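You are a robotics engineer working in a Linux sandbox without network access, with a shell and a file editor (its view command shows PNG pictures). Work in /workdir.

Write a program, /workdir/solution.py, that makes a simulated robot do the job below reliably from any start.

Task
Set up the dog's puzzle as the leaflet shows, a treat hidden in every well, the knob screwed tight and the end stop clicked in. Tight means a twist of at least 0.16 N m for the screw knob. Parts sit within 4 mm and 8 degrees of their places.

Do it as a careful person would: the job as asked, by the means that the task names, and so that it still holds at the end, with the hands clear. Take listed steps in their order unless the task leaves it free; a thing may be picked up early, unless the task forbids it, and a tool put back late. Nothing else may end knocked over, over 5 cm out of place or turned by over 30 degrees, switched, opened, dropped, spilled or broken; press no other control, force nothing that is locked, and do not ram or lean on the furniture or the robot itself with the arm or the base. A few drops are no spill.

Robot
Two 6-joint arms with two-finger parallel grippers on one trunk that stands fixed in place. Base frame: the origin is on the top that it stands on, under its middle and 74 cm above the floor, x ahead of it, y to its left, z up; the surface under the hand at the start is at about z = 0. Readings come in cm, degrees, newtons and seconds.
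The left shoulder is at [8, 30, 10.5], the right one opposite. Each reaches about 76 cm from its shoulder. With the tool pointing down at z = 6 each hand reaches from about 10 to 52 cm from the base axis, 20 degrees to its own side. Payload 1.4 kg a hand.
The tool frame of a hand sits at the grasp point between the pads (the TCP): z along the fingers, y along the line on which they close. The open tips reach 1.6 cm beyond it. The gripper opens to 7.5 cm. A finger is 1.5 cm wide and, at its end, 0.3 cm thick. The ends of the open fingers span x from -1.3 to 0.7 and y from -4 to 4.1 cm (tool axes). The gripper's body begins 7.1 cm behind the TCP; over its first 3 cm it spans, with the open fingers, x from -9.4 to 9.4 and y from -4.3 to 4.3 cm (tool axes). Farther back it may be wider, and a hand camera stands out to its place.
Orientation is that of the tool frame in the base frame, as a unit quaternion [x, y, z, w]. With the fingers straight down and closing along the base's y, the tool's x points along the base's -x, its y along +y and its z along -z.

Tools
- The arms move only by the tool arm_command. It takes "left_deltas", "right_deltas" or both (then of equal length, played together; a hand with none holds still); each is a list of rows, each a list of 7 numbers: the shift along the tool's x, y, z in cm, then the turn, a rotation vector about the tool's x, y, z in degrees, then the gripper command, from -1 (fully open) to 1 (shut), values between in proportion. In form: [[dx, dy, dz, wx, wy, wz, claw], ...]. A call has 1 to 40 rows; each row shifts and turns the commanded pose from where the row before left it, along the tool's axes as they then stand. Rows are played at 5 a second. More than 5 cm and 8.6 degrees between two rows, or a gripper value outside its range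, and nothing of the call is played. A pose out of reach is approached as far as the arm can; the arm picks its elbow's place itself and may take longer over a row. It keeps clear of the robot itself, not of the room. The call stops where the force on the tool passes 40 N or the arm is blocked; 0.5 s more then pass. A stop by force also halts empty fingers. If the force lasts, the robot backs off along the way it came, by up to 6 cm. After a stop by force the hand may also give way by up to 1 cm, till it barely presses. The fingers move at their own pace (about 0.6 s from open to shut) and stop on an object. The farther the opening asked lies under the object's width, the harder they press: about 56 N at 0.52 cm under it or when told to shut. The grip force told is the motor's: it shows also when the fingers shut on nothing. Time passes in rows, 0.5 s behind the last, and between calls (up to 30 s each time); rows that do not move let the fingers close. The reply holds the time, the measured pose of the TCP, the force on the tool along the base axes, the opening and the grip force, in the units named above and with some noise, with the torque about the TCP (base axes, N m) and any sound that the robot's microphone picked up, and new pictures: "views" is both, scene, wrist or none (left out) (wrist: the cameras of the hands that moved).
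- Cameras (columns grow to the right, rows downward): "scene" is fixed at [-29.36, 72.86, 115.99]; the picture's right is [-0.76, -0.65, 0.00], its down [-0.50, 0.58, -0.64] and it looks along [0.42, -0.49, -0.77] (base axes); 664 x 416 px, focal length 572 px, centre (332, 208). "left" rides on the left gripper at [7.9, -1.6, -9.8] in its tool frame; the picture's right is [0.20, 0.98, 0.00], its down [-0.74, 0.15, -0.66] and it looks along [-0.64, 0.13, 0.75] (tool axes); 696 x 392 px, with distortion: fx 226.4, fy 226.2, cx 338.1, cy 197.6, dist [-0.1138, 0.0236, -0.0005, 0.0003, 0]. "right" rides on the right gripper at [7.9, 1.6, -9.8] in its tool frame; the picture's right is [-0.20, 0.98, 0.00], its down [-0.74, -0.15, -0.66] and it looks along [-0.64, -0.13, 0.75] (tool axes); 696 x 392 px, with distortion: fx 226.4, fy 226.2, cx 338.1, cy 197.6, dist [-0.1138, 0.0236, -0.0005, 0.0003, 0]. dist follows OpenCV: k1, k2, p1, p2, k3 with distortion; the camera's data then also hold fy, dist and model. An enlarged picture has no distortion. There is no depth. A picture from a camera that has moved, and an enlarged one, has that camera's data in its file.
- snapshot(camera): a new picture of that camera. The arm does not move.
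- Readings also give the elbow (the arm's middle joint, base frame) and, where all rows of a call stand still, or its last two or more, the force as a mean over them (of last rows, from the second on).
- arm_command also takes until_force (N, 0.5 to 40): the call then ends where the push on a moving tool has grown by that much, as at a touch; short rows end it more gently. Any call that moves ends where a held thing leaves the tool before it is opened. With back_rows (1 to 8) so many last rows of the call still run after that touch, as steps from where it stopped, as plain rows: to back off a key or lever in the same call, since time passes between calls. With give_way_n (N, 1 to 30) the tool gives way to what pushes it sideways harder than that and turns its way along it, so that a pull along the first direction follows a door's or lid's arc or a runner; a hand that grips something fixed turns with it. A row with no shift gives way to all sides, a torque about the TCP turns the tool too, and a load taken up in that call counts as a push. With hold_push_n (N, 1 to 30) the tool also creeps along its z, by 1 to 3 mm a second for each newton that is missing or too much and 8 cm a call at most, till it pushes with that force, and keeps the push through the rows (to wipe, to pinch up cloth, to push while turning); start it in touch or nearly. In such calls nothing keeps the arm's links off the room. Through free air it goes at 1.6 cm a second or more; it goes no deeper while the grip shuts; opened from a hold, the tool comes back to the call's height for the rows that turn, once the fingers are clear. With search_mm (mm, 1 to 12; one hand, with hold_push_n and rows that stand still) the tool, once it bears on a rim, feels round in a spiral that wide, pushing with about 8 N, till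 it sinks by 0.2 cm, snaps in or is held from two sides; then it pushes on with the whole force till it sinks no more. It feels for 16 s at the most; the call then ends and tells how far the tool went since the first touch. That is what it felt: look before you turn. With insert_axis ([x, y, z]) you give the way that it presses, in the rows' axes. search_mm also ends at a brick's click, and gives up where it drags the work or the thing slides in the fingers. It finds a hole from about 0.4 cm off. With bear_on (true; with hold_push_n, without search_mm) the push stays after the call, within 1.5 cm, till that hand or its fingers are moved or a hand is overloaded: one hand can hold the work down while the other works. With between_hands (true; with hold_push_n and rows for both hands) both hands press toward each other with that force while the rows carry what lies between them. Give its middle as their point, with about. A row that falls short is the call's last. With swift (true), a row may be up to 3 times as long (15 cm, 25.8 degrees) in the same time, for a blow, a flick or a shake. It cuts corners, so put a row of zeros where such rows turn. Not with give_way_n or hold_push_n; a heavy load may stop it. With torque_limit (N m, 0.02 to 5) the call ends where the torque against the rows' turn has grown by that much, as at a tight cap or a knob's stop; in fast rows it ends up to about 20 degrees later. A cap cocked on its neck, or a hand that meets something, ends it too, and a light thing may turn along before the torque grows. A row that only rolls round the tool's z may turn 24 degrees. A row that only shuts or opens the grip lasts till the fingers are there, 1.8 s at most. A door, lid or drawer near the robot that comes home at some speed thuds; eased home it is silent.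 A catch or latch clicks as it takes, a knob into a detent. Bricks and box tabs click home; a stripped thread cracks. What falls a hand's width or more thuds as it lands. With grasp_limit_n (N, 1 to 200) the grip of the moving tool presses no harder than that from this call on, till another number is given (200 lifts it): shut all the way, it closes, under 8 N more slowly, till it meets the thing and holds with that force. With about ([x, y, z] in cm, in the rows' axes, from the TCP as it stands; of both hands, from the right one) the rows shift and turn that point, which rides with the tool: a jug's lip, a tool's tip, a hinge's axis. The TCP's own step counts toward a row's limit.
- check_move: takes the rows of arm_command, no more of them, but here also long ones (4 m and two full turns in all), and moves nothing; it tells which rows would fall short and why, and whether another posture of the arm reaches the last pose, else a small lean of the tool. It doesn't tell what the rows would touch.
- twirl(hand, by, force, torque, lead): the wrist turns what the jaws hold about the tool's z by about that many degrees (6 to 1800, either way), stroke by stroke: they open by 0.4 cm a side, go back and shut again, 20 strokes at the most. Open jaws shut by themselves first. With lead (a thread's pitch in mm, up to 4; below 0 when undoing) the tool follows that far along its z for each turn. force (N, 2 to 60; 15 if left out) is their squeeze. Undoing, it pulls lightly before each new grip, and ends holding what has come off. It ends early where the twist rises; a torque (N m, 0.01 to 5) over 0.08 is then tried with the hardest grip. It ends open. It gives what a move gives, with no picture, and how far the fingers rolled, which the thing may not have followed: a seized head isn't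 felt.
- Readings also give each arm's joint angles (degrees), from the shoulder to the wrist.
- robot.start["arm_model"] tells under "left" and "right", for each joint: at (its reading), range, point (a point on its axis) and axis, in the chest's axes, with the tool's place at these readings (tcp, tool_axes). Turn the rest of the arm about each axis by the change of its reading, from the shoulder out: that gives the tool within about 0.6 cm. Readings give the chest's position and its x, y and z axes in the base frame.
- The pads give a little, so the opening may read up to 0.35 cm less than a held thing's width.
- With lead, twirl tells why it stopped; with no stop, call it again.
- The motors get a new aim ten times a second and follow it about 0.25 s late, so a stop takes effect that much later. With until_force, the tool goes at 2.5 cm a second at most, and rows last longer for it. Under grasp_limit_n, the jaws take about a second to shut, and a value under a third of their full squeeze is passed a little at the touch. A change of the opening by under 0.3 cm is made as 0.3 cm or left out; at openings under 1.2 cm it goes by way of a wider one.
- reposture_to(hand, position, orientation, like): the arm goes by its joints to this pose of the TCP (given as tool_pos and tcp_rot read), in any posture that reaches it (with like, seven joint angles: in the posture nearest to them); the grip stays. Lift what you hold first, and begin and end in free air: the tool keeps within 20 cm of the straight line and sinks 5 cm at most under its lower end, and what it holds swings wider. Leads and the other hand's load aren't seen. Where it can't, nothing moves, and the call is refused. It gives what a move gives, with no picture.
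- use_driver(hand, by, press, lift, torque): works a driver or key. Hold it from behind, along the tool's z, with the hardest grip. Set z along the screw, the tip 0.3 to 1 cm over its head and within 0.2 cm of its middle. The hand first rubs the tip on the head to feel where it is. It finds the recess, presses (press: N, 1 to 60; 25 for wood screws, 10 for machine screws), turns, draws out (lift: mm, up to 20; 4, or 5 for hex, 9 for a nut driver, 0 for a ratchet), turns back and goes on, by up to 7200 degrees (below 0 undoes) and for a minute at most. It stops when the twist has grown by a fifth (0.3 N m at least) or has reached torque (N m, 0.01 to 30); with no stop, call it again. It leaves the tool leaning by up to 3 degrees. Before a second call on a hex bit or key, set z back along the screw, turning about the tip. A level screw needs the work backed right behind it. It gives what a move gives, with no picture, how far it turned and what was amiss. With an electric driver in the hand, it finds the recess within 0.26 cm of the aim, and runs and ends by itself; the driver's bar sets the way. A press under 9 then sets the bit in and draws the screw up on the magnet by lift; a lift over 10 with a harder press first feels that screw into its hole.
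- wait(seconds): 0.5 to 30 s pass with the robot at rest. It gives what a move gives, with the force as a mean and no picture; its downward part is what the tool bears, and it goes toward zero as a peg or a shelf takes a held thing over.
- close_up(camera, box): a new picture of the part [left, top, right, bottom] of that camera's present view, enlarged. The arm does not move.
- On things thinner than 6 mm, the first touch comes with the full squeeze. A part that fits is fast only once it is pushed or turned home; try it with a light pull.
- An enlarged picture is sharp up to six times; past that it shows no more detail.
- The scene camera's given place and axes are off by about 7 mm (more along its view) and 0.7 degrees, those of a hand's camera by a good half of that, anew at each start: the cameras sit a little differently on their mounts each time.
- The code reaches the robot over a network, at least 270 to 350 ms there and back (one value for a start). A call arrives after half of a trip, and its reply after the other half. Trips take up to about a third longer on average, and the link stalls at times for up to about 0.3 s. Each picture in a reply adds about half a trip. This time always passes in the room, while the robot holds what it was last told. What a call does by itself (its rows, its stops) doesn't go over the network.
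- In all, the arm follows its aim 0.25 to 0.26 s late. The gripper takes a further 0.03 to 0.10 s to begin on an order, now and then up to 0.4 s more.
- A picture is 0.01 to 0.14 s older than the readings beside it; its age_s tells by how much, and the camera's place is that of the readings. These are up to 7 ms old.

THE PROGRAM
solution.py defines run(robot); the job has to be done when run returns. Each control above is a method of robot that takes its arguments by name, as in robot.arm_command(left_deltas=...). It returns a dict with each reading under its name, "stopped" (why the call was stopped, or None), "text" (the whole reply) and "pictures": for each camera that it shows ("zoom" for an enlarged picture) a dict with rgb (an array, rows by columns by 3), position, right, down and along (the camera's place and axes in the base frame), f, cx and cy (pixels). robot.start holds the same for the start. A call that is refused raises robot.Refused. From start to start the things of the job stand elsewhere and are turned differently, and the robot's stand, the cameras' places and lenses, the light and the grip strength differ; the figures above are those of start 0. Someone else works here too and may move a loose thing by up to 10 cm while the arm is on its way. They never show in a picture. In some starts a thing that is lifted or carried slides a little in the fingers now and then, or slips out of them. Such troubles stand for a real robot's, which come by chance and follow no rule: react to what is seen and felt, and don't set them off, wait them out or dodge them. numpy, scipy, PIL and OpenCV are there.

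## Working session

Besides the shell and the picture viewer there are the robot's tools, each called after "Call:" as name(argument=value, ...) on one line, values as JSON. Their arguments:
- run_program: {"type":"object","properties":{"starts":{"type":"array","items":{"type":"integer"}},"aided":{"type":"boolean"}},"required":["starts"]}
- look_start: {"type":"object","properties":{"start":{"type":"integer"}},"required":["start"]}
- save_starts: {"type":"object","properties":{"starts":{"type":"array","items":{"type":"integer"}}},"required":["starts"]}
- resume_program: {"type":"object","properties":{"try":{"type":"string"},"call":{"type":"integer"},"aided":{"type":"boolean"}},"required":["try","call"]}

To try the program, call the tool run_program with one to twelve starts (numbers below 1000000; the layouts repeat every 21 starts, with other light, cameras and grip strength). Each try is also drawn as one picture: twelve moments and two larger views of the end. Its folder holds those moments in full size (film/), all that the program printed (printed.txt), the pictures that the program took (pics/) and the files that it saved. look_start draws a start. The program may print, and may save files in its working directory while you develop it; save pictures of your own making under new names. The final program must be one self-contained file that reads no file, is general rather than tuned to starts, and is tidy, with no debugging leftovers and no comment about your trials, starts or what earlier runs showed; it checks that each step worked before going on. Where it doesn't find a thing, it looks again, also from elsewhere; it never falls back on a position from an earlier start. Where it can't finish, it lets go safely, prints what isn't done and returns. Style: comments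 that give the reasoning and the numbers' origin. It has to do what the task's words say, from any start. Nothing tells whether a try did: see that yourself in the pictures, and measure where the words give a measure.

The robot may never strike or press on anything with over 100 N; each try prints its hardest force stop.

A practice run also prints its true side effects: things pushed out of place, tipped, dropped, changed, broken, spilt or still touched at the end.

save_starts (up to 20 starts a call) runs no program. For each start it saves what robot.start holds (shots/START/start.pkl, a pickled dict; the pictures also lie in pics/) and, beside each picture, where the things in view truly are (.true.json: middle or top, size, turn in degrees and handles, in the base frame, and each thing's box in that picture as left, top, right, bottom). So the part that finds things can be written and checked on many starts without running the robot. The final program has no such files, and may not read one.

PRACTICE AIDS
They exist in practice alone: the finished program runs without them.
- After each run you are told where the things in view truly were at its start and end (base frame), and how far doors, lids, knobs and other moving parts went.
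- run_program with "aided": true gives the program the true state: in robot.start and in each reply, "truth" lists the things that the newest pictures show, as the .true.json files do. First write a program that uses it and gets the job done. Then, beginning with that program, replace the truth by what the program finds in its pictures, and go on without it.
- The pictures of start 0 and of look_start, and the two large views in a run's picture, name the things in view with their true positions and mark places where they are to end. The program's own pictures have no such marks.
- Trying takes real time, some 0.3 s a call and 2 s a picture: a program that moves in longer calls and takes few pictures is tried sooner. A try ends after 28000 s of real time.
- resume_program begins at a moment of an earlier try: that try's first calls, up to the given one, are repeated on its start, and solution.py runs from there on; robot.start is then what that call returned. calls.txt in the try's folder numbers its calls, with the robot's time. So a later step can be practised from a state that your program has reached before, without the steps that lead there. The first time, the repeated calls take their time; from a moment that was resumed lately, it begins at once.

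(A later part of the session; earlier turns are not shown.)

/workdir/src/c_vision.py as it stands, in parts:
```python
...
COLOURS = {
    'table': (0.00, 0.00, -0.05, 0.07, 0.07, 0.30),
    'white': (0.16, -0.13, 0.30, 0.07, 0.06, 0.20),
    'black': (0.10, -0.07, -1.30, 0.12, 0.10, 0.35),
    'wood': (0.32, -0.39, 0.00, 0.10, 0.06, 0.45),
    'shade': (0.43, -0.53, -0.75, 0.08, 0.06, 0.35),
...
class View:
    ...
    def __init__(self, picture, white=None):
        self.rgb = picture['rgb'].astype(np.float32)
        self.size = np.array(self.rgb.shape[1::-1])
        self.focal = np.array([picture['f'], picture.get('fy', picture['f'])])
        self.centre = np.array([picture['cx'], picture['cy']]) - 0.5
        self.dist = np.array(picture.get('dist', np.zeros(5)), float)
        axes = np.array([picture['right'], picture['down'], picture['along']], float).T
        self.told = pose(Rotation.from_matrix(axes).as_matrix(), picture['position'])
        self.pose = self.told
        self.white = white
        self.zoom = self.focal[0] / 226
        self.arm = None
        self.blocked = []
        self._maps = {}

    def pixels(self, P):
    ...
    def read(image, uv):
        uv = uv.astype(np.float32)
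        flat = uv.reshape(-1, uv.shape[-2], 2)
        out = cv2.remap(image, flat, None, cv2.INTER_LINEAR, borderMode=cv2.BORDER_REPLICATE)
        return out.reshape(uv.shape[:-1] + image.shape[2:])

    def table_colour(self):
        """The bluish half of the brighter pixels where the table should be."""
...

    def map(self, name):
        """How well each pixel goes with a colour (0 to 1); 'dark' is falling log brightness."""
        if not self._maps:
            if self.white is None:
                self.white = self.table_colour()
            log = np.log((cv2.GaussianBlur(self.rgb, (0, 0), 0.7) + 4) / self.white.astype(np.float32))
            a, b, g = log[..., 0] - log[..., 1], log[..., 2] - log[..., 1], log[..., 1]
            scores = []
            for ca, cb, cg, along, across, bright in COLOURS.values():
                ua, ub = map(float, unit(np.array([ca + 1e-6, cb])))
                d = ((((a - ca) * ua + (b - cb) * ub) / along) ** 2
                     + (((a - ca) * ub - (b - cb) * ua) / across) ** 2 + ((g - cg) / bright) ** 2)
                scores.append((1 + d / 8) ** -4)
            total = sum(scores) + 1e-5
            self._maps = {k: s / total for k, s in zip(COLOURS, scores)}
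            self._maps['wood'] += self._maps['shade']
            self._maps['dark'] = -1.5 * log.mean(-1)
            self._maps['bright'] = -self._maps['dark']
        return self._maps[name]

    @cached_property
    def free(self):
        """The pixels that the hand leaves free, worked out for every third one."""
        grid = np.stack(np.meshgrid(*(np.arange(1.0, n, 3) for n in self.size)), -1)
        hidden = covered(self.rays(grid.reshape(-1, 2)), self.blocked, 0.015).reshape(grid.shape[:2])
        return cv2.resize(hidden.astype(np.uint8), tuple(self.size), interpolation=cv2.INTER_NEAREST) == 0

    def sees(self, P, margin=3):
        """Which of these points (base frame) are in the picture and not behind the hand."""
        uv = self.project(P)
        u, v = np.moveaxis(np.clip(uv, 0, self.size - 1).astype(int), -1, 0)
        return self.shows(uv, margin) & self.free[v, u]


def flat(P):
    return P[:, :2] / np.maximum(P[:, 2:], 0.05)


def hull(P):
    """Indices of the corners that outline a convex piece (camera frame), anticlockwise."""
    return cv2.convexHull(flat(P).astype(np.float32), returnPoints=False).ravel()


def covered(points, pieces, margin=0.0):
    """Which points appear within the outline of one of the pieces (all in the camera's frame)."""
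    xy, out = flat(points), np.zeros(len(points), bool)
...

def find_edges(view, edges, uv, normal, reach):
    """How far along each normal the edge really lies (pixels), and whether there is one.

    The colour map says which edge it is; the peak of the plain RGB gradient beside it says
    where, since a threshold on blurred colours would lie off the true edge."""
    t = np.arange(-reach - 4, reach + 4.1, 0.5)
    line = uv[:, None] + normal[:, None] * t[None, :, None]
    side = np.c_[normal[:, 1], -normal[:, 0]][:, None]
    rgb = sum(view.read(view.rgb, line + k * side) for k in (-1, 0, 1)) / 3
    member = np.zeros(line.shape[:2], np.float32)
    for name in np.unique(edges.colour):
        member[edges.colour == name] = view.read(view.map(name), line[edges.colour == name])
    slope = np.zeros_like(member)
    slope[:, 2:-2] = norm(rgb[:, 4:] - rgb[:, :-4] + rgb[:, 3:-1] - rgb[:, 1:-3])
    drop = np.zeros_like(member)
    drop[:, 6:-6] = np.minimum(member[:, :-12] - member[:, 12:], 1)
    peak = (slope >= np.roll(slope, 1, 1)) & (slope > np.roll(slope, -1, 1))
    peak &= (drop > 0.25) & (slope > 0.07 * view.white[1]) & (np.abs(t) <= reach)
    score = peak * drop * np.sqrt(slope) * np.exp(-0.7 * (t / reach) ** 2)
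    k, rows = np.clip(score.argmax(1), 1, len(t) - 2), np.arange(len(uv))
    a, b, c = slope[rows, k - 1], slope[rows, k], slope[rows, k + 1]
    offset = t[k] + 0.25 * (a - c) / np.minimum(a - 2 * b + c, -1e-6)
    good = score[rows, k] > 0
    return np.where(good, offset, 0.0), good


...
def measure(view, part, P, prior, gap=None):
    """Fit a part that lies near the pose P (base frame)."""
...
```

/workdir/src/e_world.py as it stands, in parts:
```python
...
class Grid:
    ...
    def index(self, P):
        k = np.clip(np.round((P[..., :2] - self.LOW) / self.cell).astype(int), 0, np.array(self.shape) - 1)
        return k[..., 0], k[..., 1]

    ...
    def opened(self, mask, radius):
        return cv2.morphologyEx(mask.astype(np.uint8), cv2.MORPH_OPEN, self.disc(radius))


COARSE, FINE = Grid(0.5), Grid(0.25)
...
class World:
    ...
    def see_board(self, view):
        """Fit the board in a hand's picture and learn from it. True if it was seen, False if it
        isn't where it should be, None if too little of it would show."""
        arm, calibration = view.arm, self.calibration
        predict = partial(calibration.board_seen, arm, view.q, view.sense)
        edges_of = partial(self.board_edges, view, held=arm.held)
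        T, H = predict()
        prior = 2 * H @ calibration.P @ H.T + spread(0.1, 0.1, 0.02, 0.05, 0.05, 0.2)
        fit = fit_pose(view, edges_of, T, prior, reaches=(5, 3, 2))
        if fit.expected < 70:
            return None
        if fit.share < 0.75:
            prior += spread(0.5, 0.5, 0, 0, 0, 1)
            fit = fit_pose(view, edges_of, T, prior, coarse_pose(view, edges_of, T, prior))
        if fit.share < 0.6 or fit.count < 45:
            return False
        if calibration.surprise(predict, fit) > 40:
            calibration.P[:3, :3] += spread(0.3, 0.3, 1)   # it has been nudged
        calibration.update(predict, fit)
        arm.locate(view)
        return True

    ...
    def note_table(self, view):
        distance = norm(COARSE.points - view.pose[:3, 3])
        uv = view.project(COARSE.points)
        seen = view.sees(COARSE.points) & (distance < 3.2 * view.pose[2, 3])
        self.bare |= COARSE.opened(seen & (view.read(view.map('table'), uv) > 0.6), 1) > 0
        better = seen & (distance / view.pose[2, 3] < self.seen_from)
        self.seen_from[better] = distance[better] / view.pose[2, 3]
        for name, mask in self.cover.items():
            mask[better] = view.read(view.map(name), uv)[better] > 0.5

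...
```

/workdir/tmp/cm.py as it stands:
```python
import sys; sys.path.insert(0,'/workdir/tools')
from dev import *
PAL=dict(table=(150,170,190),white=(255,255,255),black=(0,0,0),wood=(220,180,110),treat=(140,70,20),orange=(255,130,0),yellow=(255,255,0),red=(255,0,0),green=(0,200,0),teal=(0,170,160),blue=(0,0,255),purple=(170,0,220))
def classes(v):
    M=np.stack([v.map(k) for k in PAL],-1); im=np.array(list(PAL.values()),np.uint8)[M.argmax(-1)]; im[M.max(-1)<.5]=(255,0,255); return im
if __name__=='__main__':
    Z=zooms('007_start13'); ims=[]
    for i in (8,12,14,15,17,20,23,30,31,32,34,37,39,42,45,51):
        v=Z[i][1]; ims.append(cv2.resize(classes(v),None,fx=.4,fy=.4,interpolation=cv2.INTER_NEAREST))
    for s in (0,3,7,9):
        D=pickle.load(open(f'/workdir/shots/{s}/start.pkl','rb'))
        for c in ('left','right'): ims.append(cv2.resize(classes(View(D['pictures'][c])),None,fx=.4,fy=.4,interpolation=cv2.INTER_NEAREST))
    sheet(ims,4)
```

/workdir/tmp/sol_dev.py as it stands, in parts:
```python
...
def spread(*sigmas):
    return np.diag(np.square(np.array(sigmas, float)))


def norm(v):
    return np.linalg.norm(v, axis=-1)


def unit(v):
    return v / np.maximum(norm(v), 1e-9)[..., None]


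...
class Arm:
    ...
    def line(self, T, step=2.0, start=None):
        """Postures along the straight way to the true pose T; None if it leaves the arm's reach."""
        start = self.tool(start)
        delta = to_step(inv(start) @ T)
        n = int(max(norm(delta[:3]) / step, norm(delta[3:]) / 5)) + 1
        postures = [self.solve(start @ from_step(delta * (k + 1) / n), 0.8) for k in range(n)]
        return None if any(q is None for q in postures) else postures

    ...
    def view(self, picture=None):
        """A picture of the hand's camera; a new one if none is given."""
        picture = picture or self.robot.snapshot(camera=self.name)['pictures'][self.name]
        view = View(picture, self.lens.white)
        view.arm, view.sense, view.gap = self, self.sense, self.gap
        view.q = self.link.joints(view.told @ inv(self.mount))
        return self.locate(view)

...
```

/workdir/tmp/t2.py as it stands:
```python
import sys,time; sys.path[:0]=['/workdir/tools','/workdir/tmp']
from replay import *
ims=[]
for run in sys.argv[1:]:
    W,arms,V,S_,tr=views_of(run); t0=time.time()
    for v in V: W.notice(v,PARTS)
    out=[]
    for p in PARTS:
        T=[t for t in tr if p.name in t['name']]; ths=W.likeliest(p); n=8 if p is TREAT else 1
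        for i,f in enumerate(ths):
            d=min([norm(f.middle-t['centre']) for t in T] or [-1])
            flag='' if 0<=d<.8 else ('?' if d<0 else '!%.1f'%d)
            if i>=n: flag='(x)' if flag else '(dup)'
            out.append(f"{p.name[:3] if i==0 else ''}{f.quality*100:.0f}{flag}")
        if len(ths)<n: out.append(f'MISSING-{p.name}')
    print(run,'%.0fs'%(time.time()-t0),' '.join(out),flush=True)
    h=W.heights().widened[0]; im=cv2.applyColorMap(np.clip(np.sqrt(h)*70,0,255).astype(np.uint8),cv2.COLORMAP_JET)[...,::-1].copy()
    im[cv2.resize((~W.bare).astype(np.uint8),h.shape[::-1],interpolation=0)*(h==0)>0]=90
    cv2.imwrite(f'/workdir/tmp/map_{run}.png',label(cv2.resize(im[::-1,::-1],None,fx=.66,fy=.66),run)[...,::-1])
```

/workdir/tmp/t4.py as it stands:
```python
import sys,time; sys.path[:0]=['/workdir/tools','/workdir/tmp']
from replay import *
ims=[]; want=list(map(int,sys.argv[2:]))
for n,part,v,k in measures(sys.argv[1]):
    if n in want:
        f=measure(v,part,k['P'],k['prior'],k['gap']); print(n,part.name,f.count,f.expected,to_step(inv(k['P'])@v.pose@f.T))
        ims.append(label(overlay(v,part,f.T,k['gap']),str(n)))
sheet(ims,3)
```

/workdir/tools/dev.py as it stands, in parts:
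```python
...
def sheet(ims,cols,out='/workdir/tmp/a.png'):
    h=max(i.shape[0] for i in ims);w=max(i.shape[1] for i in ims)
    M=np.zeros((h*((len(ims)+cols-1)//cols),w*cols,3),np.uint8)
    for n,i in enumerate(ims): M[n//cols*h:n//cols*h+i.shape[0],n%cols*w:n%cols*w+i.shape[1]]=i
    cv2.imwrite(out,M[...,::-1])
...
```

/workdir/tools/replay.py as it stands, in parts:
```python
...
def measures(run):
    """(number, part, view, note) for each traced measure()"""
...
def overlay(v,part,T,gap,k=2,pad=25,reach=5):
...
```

View /workdir/tmp/a.png

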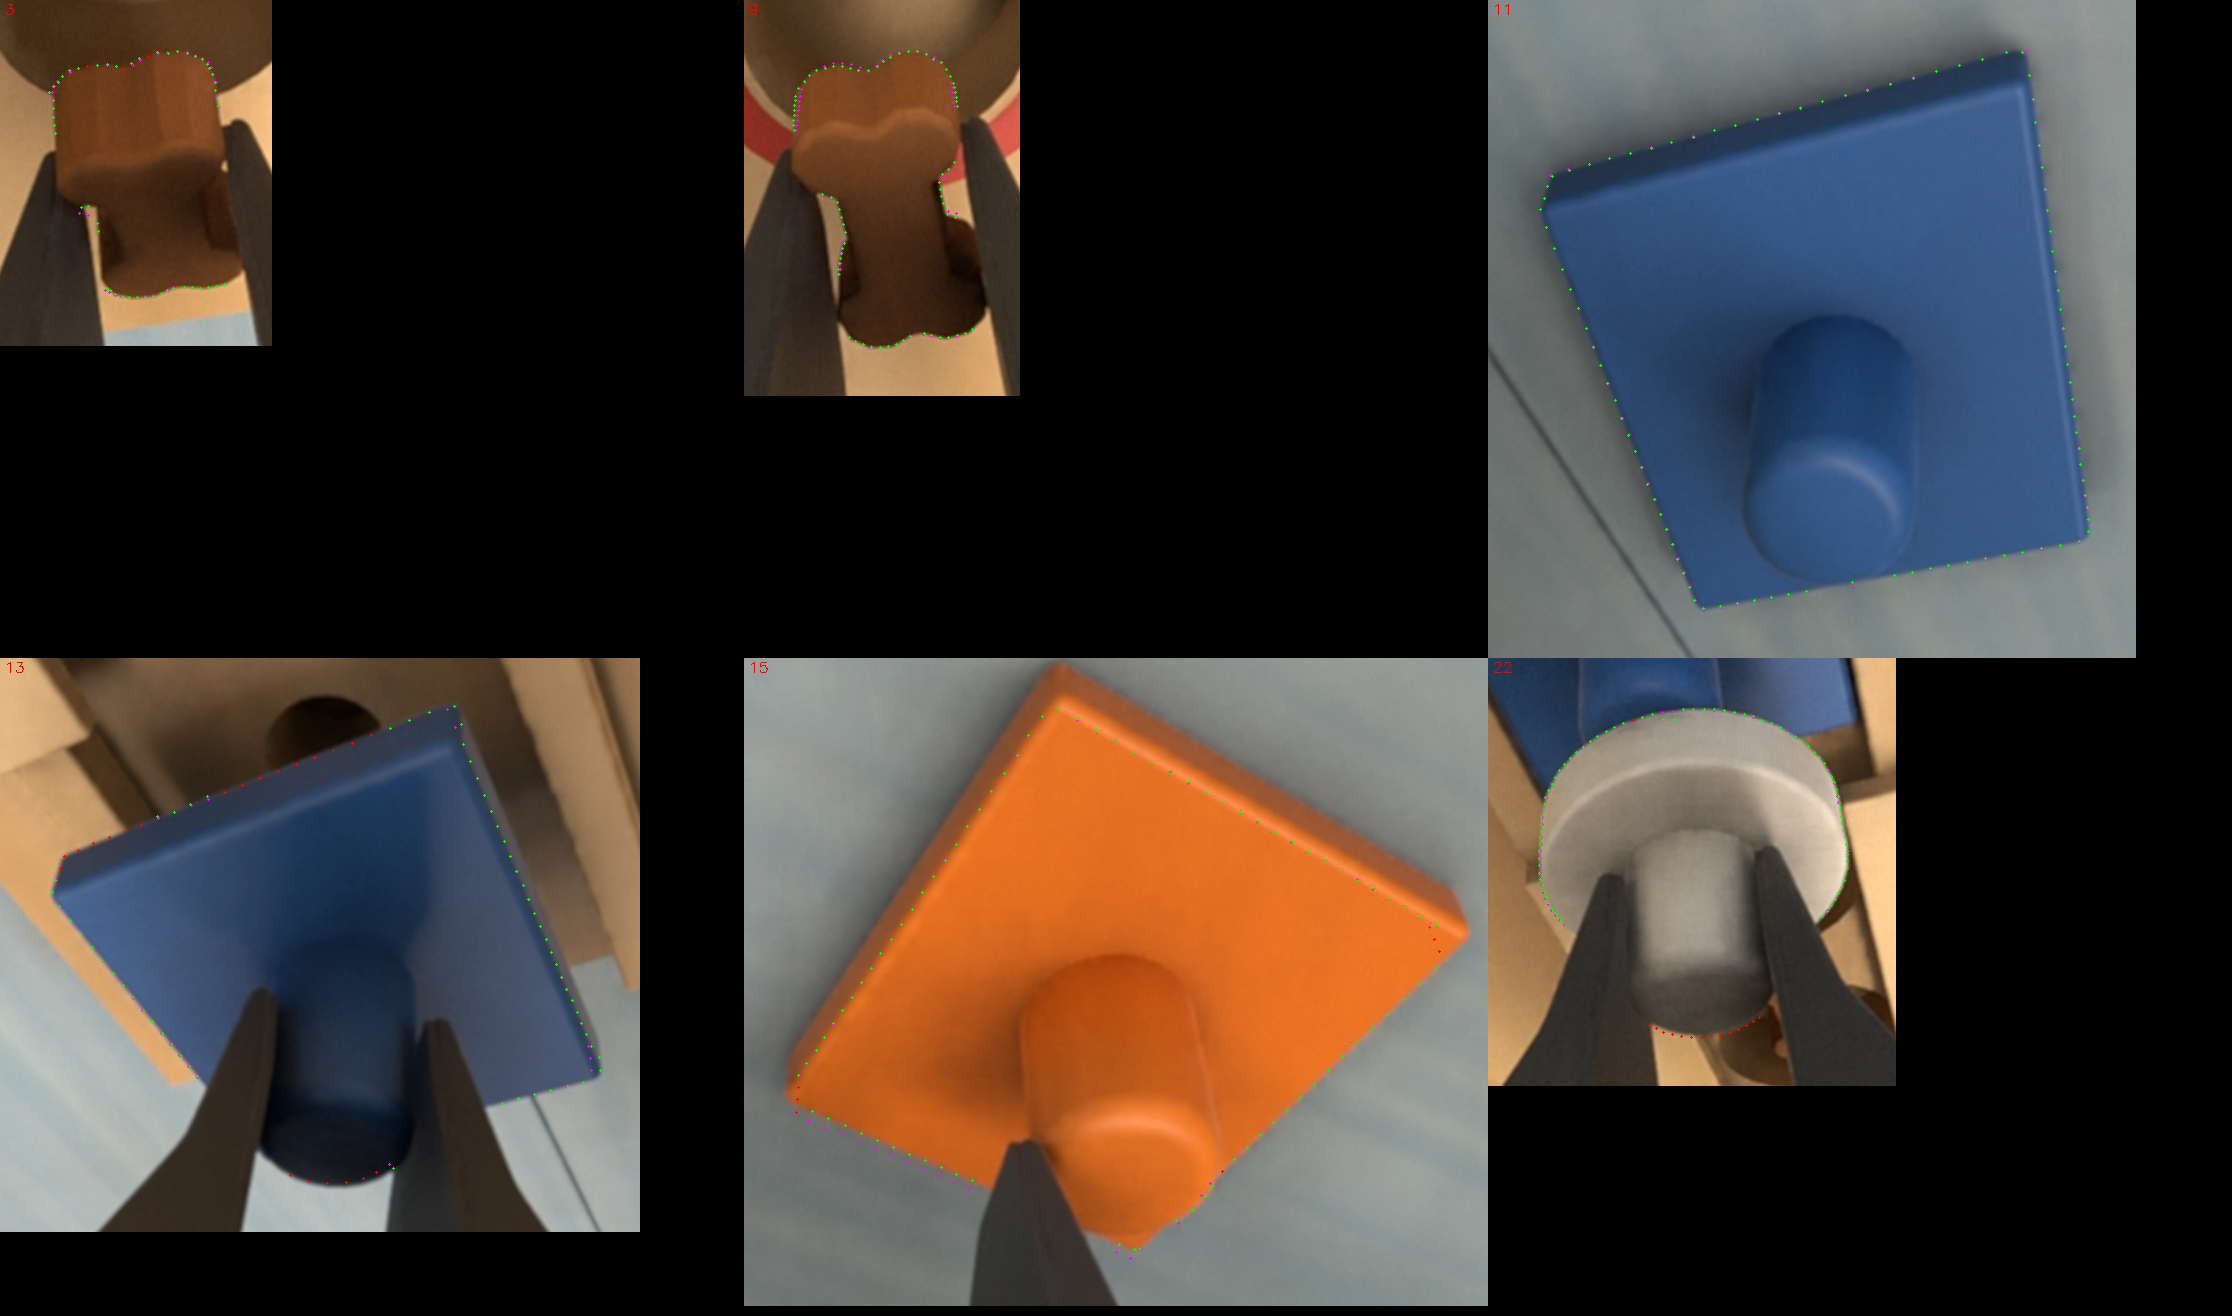

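```bash
cd /workdir && python3 - <<'E'
s=open('src/e_world.py').read()
s=s.replace('''        self.bare |= COARSE.opened(seen & (view.read(view.map('table'), uv) > 0.6), 1) > 0
''','''        # Specks of the table's colour also turn up in the leaflet's print.
        table = (seen & (view.read(view.map('table'), uv) > 0.6)).astype(np.uint8)
        _, labels, sizes, _ = cv2.connectedComponentsWithStats(table, connectivity=4)
        self.bare |= (table > 0) & (sizes[labels, 4] * COARSE.cell ** 2 > 30)
''')
s=s.replace('''            calibration.P[:3, :3] += spread(0.3, 0.3, 1)   # it has been nudged''','''            calibration.P[:3, :3] += spread(3, 3, 5)   # it has been moved''')
open('src/e_world.py','w').write(s)

s=open('src/c_vision.py').read()
a=s.index('    def map(self, name):'); b=s.index('    @cached_property\n    def free')
s=s[:a]+'''    @cached_property
    def hues(self):
        """The three planes in which COLOURS are given."""
        white = self.table_colour() if self.white is None else self.white
        log = np.log((cv2.GaussianBlur(self.rgb, (0, 0), 0.7) + 4) / white.astype(np.float32))
        return np.dstack([log[..., 0] - log[..., 1], log[..., 2] - log[..., 1], log[..., 1]])

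    @cached_property
    def maps(self):
        """How well each pixel goes with each colour (0 to 1); 'dark' is falling log brightness."""
        a, b, g = np.moveaxis(self.hues, -1, 0)
        scores = []
        for ca, cb, cg, along, across, bright in COLOURS.values():
            ua, ub = map(float, unit(np.array([ca + 1e-6, cb])))
            d = ((((a - ca) * ua + (b - cb) * ub) / along) ** 2
                 + (((a - ca) * ub - (b - cb) * ua) / across) ** 2 + ((g - cg) / bright) ** 2)
            scores.append((1 + d / 8) ** -4)
        total = sum(scores) + 1e-5
        maps = {name: score / total for name, score in zip(COLOURS, scores)}
        maps['wood'] += maps.pop('shade')
        maps['bright'] = 1.5 * g + 0.5 * (a + b)
        maps['dark'] = -maps['bright']
        return maps

'''+s[b:]
s=s.replace("        self._maps = {}\n","")
s=s.replace('''    member = np.zeros(line.shape[:2], np.float32)
    for name in np.unique(edges.colour):
        member[edges.colour == name] = view.read(view.map(name), line[edges.colour == name])
    slope = np.zeros_like(member)
    slope[:, 2:-2] = norm(rgb[:, 4:] - rgb[:, :-4] + rgb[:, 3:-1] - rgb[:, 1:-3])
    drop = np.zeros_like(member)
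    drop[:, 6:-6] = np.minimum(member[:, :-12] - member[:, 12:], 1)
    peak = (slope >= np.roll(slope, 1, 1)) & (slope > np.roll(slope, -1, 1))
    peak &= (drop > 0.25) & (slope > 0.07 * view.white[1]) & (np.abs(t) <= reach)
    score = peak * drop * np.sqrt(slope) * np.exp(-0.7 * (t / reach) ** 2)
''','''    slope, drop = np.zeros((2, *line.shape[:2]))
    slope[:, 2:-2] = norm(rgb[:, 4:] - rgb[:, :-4] + rgb[:, 3:-1] - rgb[:, 1:-3])
    for name in np.unique(edges.colour):
        drop[edges.colour == name, 6:-6] = colour_drop(view, name, line[edges.colour == name])
    peak = (slope >= np.roll(slope, 1, 1)) & (slope > np.roll(slope, -1, 1))
    peak &= (drop > 0.25) & (slope > 8) & (np.abs(t) <= reach)
    score = peak * drop * np.sqrt(slope) * np.exp(-0.7 * (t / reach) ** 2)
''')
s=s.replace('''def find_edges(''','''def colour_drop(view, name, line):
    """How clearly a colour ends between points twelve samples apart along each line."""
    member = view.read(view.maps[name], line)
    drop = np.minimum(member[:, :-12] - member[:, 12:], 1)
    if name in ('dark', 'bright', 'wood', 'white', 'black'):
        return drop
    # A glossy part's side mirrors the ground and keeps only half its hue. So what counts is
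    # the last step away from that hue: one that starts off the ground and ends far from it.
    away = norm(view.read(view.hues, line)[..., :2] - COLOURS[name][:2])
    ground = view.read(view.maps['table'] + view.maps['wood'] + view.maps['white'], line)
    inside, outside = away[:, :-12], away[:, 12:]
    step = np.clip((outside - inside) / 0.3, 0, 1) * (1 - 0.8 * ground[:, :-12])
    return np.maximum(drop, step) * (outside / away.max(1, keepdims=True)) ** 0.5 * (0.5 + 0.5 * ground[:, 12:])


def find_edges(''')
import re
s=re.sub(r"view\.map\(([^()]*)\)",r"view.maps[\1]",s)
open('src/c_vision.py','w').write(s)
for f in ('src/e_world.py','src/g_job.py','tmp/cm.py'):
    s=open(f).read(); s=re.sub(r"\.map\(([^()]*)\)",r".maps[\1]",s); open(f,'w').write(s)
E
python3 tmp/t2.py 009_start0 009_start4 009_start18; python3 tmp/t4.py 010_start0 11 13 15 17 19 3 9 6 2 5 8 23 24 31 32 >tmp/o.txt; cat tmp/o.txt;  python3 tmp/t4.py 010_start0 13 15 17 >/dev/null
```

```text
009_start0 11s tre87 84 82 79 76 75 74 74 56(x) red92 gre96 yel94 blu89 ora81 end86? spa83 dis97 scr87? 62(x) 66(x) loc92?
009_start4 11s tre79 78 75 71 71 67 62 57 59(x) red96 gre91 yel90 blu93 ora81 end87? 61(x) spa87 dis94 scr86? 76(x) 69(x) loc83
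009_start18 13s tre89 88 88 86 84 84 82 75 red91 gre95 yel92 blu92 ora80 end86? spa58 dis93 scr88? 57(x) loc91?
2 treat 78 112 [-0.318 -0.025 -0.188  0.015 -0.103  3.343]
3 treat 45 54 [-0.068  0.006  0.071  0.063 -3.113  0.13 ]
5 treat 98 127 [-0.039  0.021 -0.194  0.14   0.036  0.218]
6 treat 60 68 [ 0.091 -0.002  0.088  0.126 -5.622  0.324]
8 treat 99 124 [-0.07   0.001 -0.187  0.089  0.057  3.09 ]
9 treat 63 74 [-0.258  0.033 -0.222 -0.261  1.397  0.135]
11 blue slide 92 94 [ 0.038 -0.008  0.017 -0.047  0.571 -3.268]
13 blue slide 70 81 [ 0.212 -0.198 -0.253 -0.38  -1.615  0.237]
15 orange slide 80 86 [ 0.403  0.366 -0.618 -0.027 -0.143 -1.967]
17 orange slide 67 92 [ 0.227 -0.002 -0.554 -0.02   0.141  0.157]
19 orange slide 56 94 [ 0.634 -0.354 -0.731  0.037  0.153  0.243]
23 disc 179 180 [ 0.066 -0.062  0.015  0.034 -0.019 -0.938]
24 disc 148 159 [-0.013 -0.036  0.074 -0.237  0.041  0.003]
31 locking peg 196 206 [ 0.013 -0.008 -0.036  0.091 -0.311 -0.001]
32 locking peg 116 116 [ 0.056  0.026 -0.079  0.94  -1.555  0.027]
```

View /workdir/tmp/a.png

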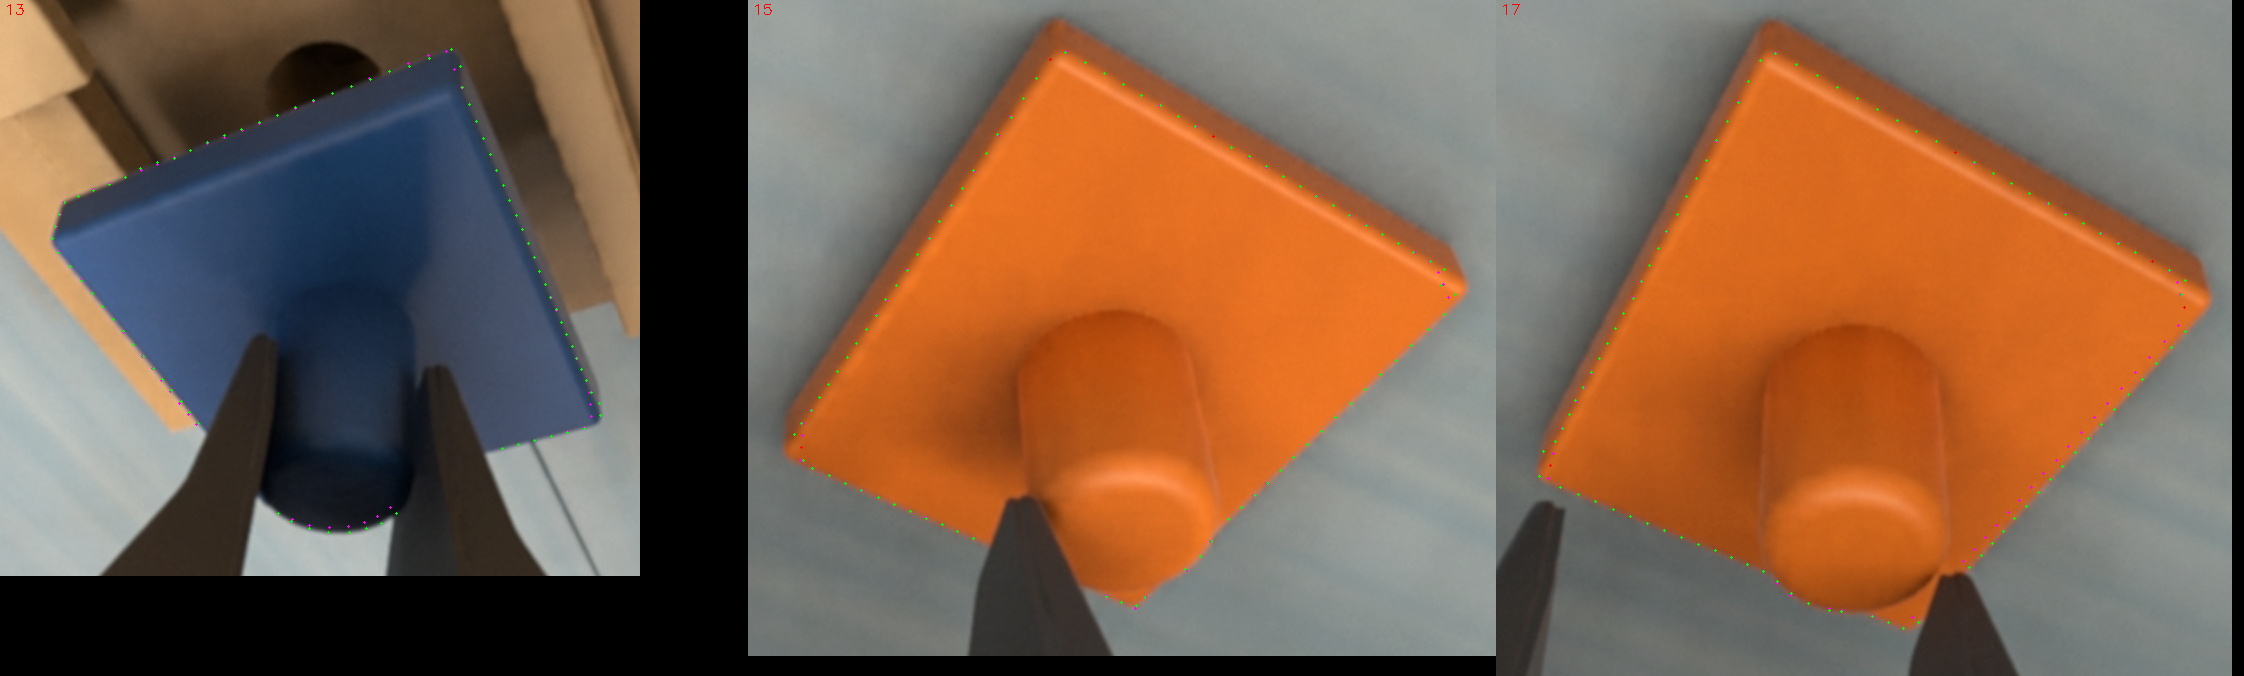

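```bash
cd /workdir && python3 - <<'E'
s=open('src/c_vision.py').read()
a=s.index('def colour_drop'); b=s.index('def find_edges(')
s=s[:a]+s[b:]
s=s.replace('''        drop[edges.colour == name, 6:-6] = colour_drop(view, name, line[edges.colour == name])
''','''        member = view.read(view.solid(name), line[edges.colour == name])
        drop[edges.colour == name, 6:-6] = np.minimum(member[:, :-12] - member[:, 12:], 1)
''')
s=s.replace("k, image = edges.colour == name, view.maps[name]","k, image = edges.colour == name, view.solid(name)")
s=s.replace('''    @cached_property
    def free(self):''','''    def solid(self, name):
        """A colour's map with the sides of its parts, which mirror the ground and keep only some
        of their hue."""
        if name in ('dark', 'bright', 'wood', 'white', 'black'):
            return self.maps[name]
        if name not in self.solids:
            away = norm(self.hues[..., :2] - np.float32(COLOURS[name][:2]))
            ground = self.maps['table'] + self.maps['wood'] + self.maps['white']
            self.solids[name] = np.maximum(self.maps[name], (1 - ground) * np.clip((0.7 - away) / 0.15, 0, 1))
        return self.solids[name]

    @cached_property
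    def free(self):''')
s=s.replace("        self.blocked = []\n","        self.blocked = []\n        self.solids = {}\n")
open('src/c_vision.py','w').write(s)
E
python3 tmp/t4.py 010_start0 11 13 15 17 19 3 9 6 2 5 8 23 24 31 32 >tmp/o.txt; cat tmp/o.txt;  python3 - <<'E'
import sys; sys.path[:0]=['/workdir/tools','/workdir/tmp']
from replay import *
ims=[]
for n,part,v,k in measures('010_start0'):
    if n in (2,5,13,15):
        f=measure(v,part,k['P'],k['prior'],k['gap']); o=overlay(v,part,f.T,k['gap'],k=2); ims.append(o)
        if n==13: print(v.hues[150:230:8,425].round(2), v.hues[200,405:440:3].round(2))
sheet(ims,4)
E
```

```text
2 treat 76 113 [ 0.003 -0.089  0.048  0.053  0.015  2.988]
3 treat 47 53 [-0.083  0.006  0.059 -0.026 -2.876  0.092]
5 treat 93 127 [0.113 0.003 0.03  0.019 0.041 0.597]
6 treat 59 68 [ 0.086  0.002  0.082  0.232 -5.634  0.145]
8 treat 89 125 [ 0.103 -0.019  0.046  0.067 -0.028  3.692]
9 treat 56 66 [-0.062  0.015  0.011  0.275 -3.87   0.303]
11 blue slide 92 94 [ 0.038 -0.008  0.017 -0.047  0.572 -3.268]
13 blue slide 70 81 [ 0.211 -0.198 -0.252 -0.391 -1.629  0.234]
15 orange slide 78 86 [ 0.402  0.365 -0.617 -0.027 -0.135 -1.96 ]
17 orange slide 65 88 [-0.154 -0.061 -0.258  0.004 -0.054  0.122]
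19 orange slide 47 91 [ 0.315 -0.178 -0.179  0.026  0.016  0.286]
23 disc 178 180 [ 0.065 -0.061  0.015  0.036 -0.023 -0.926]
24 disc 148 159 [-0.013 -0.037  0.074 -0.237  0.041  0.005]
31 locking peg 197 206 [ 0.013 -0.008 -0.036  0.095 -0.318 -0.001]
32 locking peg 116 116 [ 0.056  0.026 -0.079  0.94  -1.557  0.027]
[[ 0.3  -0.24 -1.29]
 [ 0.26 -0.18 -1.24]
 [ 0.15 -0.01 -0.75]
 [ 0.09  0.07 -0.7 ]
 [-0.16  0.28 -0.9 ]
 [-0.27  0.36 -0.83]
 [-0.13  0.28 -0.71]
 [-0.1   0.27 -0.69]
 [-0.09  0.27 -0.69]
 [-0.09  0.27 -0.69]] [[-0.11  0.29 -0.75]
 [-0.12  0.29 -0.74]
 [-0.11  0.28 -0.71]
 [-0.11  0.28 -0.71]
 [-0.11  0.28 -0.7 ]
 [-0.11  0.27 -0.69]
 [-0.12  0.27 -0.69]
 [-0.12  0.29 -0.7 ]
 [-0.25  0.35 -0.83]
 [-0.22  0.31 -0.87]
 [ 0.03  0.12 -0.71]
 [ 0.13  0.02 -0.66]]
```

```bash
cd /workdir && ls -la . src exp tools tmp | head -120 && wc -l src/*
```

```text
.:
total 140
drwxr-xr-x 11 agent agent  4096 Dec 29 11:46 .
drwxr-xr-x 22 root  root   4096 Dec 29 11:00 ..
drwxr-xr-x  2 agent agent  4096 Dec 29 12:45 __pycache__
drwxr-xr-x  2 agent agent  4096 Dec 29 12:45 exp
drwxr-xr-x  2 agent agent  4096 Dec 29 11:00 pics
drwxr-xr-x 17 agent agent  4096 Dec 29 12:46 runs
drwxr-xr-x 22 agent agent  4096 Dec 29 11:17 shots
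-rw-r--r--  1 agent agent 93117 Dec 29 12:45 solution.py
drwxr-xr-x  2 agent agent  4096 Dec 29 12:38 src
drwxr-xr-x  3 agent agent  4096 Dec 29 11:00 start0
drwxr-xr-x  2 agent agent  4096 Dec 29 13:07 tmp
drwxr-xr-x  2 agent agent  4096 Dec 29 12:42 tools

exp:
total 60
drwxr-xr-x  2 agent agent 4096 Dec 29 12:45 .
drwxr-xr-x 11 agent agent 4096 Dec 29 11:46 ..
-rw-r--r--  1 agent agent 1040 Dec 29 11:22 e1.py
-rw-r--r--  1 agent agent 1459 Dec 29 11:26 e2.py
-rw-r--r--  1 agent agent 3214 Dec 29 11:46 e3.py
-rw-r--r--  1 agent agent 1632 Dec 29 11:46 e3run.py
-rw-r--r--  1 agent agent 3027 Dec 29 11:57 e4run.py
-rw-r--r--  1 agent agent 1572 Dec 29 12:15 e5run.py
-rw-r--r--  1 agent agent 3605 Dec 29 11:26 kin0.py
-rw-r--r--  1 agent agent   51 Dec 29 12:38 only_begin.py
-rw-r--r--  1 agent agent  839 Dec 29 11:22 rec.py
-rw-r--r--  1 agent agent  342 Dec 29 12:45 some.py
-rw-r--r--  1 agent agent 5532 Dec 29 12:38 trace.py
-rw-r--r--  1 agent agent   36 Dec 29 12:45 which.py

src:
total 104
drwxr-xr-x  2 agent agent  4096 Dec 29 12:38 .
drwxr-xr-x 11 agent agent  4096 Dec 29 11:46 ..
-rw-r--r--  1 agent agent  2837 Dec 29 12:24 a_geom.py
-rw-r--r--  1 agent agent  7481 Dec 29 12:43 b_parts.py
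-rw-r--r--  1 agent agent 19673 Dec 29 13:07 c_vision.py
-rw-r--r--  1 agent agent 17595 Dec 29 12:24 d_arm.py
-rw-r--r--  1 agent agent 15748 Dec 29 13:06 e_world.py
-rw-r--r--  1 agent agent  9679 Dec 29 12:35 f_plan.py
-rw-r--r--  1 agent agent 14157 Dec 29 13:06 g_job.py

tmp:
total 6376
drwxr-xr-x  2 agent agent    4096 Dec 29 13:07 .
drwxr-xr-x 11 agent agent    4096 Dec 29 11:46 ..
-rw-r--r--  1 agent agent 1283776 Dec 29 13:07 a.png
-rw-r--r--  1 agent agent  383898 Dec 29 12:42 b.png
-rw-r--r--  1 agent agent    1741 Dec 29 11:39 bba.py
-rw-r--r--  1 agent agent   77566 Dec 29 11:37 bfit.pkl
-rw-r--r--  1 agent agent    2587 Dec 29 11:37 bfit.py
-rw-r--r--  1 agent agent   10402 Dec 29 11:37 bfit.txt
-rw-r--r--  1 agent agent 3760995 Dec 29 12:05 c.png
-rw-r--r--  1 agent agent  711487 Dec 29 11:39 cal.pkl
-rw-r--r--  1 agent agent    2528 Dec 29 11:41 cal.py
-rw-r--r--  1 agent agent     916 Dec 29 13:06 cm.py
-rw-r--r--  1 agent agent    1892 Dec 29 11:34 col.py
-rw-r--r--  1 agent agent     455 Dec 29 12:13 fing.pkl
-rw-r--r--  1 agent agent    3310 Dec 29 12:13 fing.py
-rw-r--r--  1 agent agent    1820 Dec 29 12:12 fing0.py
-rw-r--r--  1 agent agent    1665 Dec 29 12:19 gm.py
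-rw-r--r--  1 agent agent   25220 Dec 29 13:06 map_009_start0.png
-rw-r--r--  1 agent agent   24783 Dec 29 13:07 map_009_start18.png
-rw-r--r--  1 agent agent   23335 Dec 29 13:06 map_009_start4.png
-rw-r--r--  1 agent agent     368 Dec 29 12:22 mast.py
-rw-r--r--  1 agent agent    4411 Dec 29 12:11 meas.py
-rw-r--r--  1 agent agent    1936 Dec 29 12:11 meas2.py
-rw-r--r--  1 agent agent     925 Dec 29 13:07 o.txt
-rw-r--r--  1 agent agent    2470 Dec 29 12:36 p0.txt
-rw-r--r--  1 agent agent    2439 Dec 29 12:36 p1.txt
-rw-r--r--  1 agent agent     931 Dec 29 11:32 rect.py
-rw-r--r--  1 agent agent   87170 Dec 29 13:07 sol_dev.py
-rw-r--r--  1 agent agent    1052 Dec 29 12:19 st.py
-rw-r--r--  1 agent agent     317 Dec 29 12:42 t1.py
-rw-r--r--  1 agent agent    1080 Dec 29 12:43 t2.py
-rw-r--r--  1 agent agent     798 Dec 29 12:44 t3.py
-rw-r--r--  1 agent agent     385 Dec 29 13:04 t4.py
-rw-r--r--  1 agent agent     872 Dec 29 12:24 t_det.py
-rw-r--r--  1 agent agent    1646 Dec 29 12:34 t_plan.py
-rw-r--r--  1 agent agent     618 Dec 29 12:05 z.py
-rw-r--r--  1 agent agent     982 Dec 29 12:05 z2.py
-rw-r--r--  1 agent agent     138 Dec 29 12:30 z3.py

tools:
total 28
drwxr-xr-x  2 agent agent 4096 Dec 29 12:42 .
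drwxr-xr-x 11 agent agent 4096 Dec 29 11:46 ..
-rwxr-xr-x  1 agent agent  259 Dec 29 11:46 build.sh
-rw-r--r--  1 agent agent 1464 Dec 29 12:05 dev.py
-rw-r--r--  1 agent agent  711 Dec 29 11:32 logio.py
-rw-r--r--  1 agent agent  707 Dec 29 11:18 mont.py
-rw-r--r--  1 agent agent 2528 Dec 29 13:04 replay.py
  111 src/a_geom.py
  147 src/b_parts.py
  415 src/c_vision.py
  355 src/d_arm.py
  300 src/e_world.py
  189 src/f_plan.py
  318 src/g_job.py
 1835 total
```

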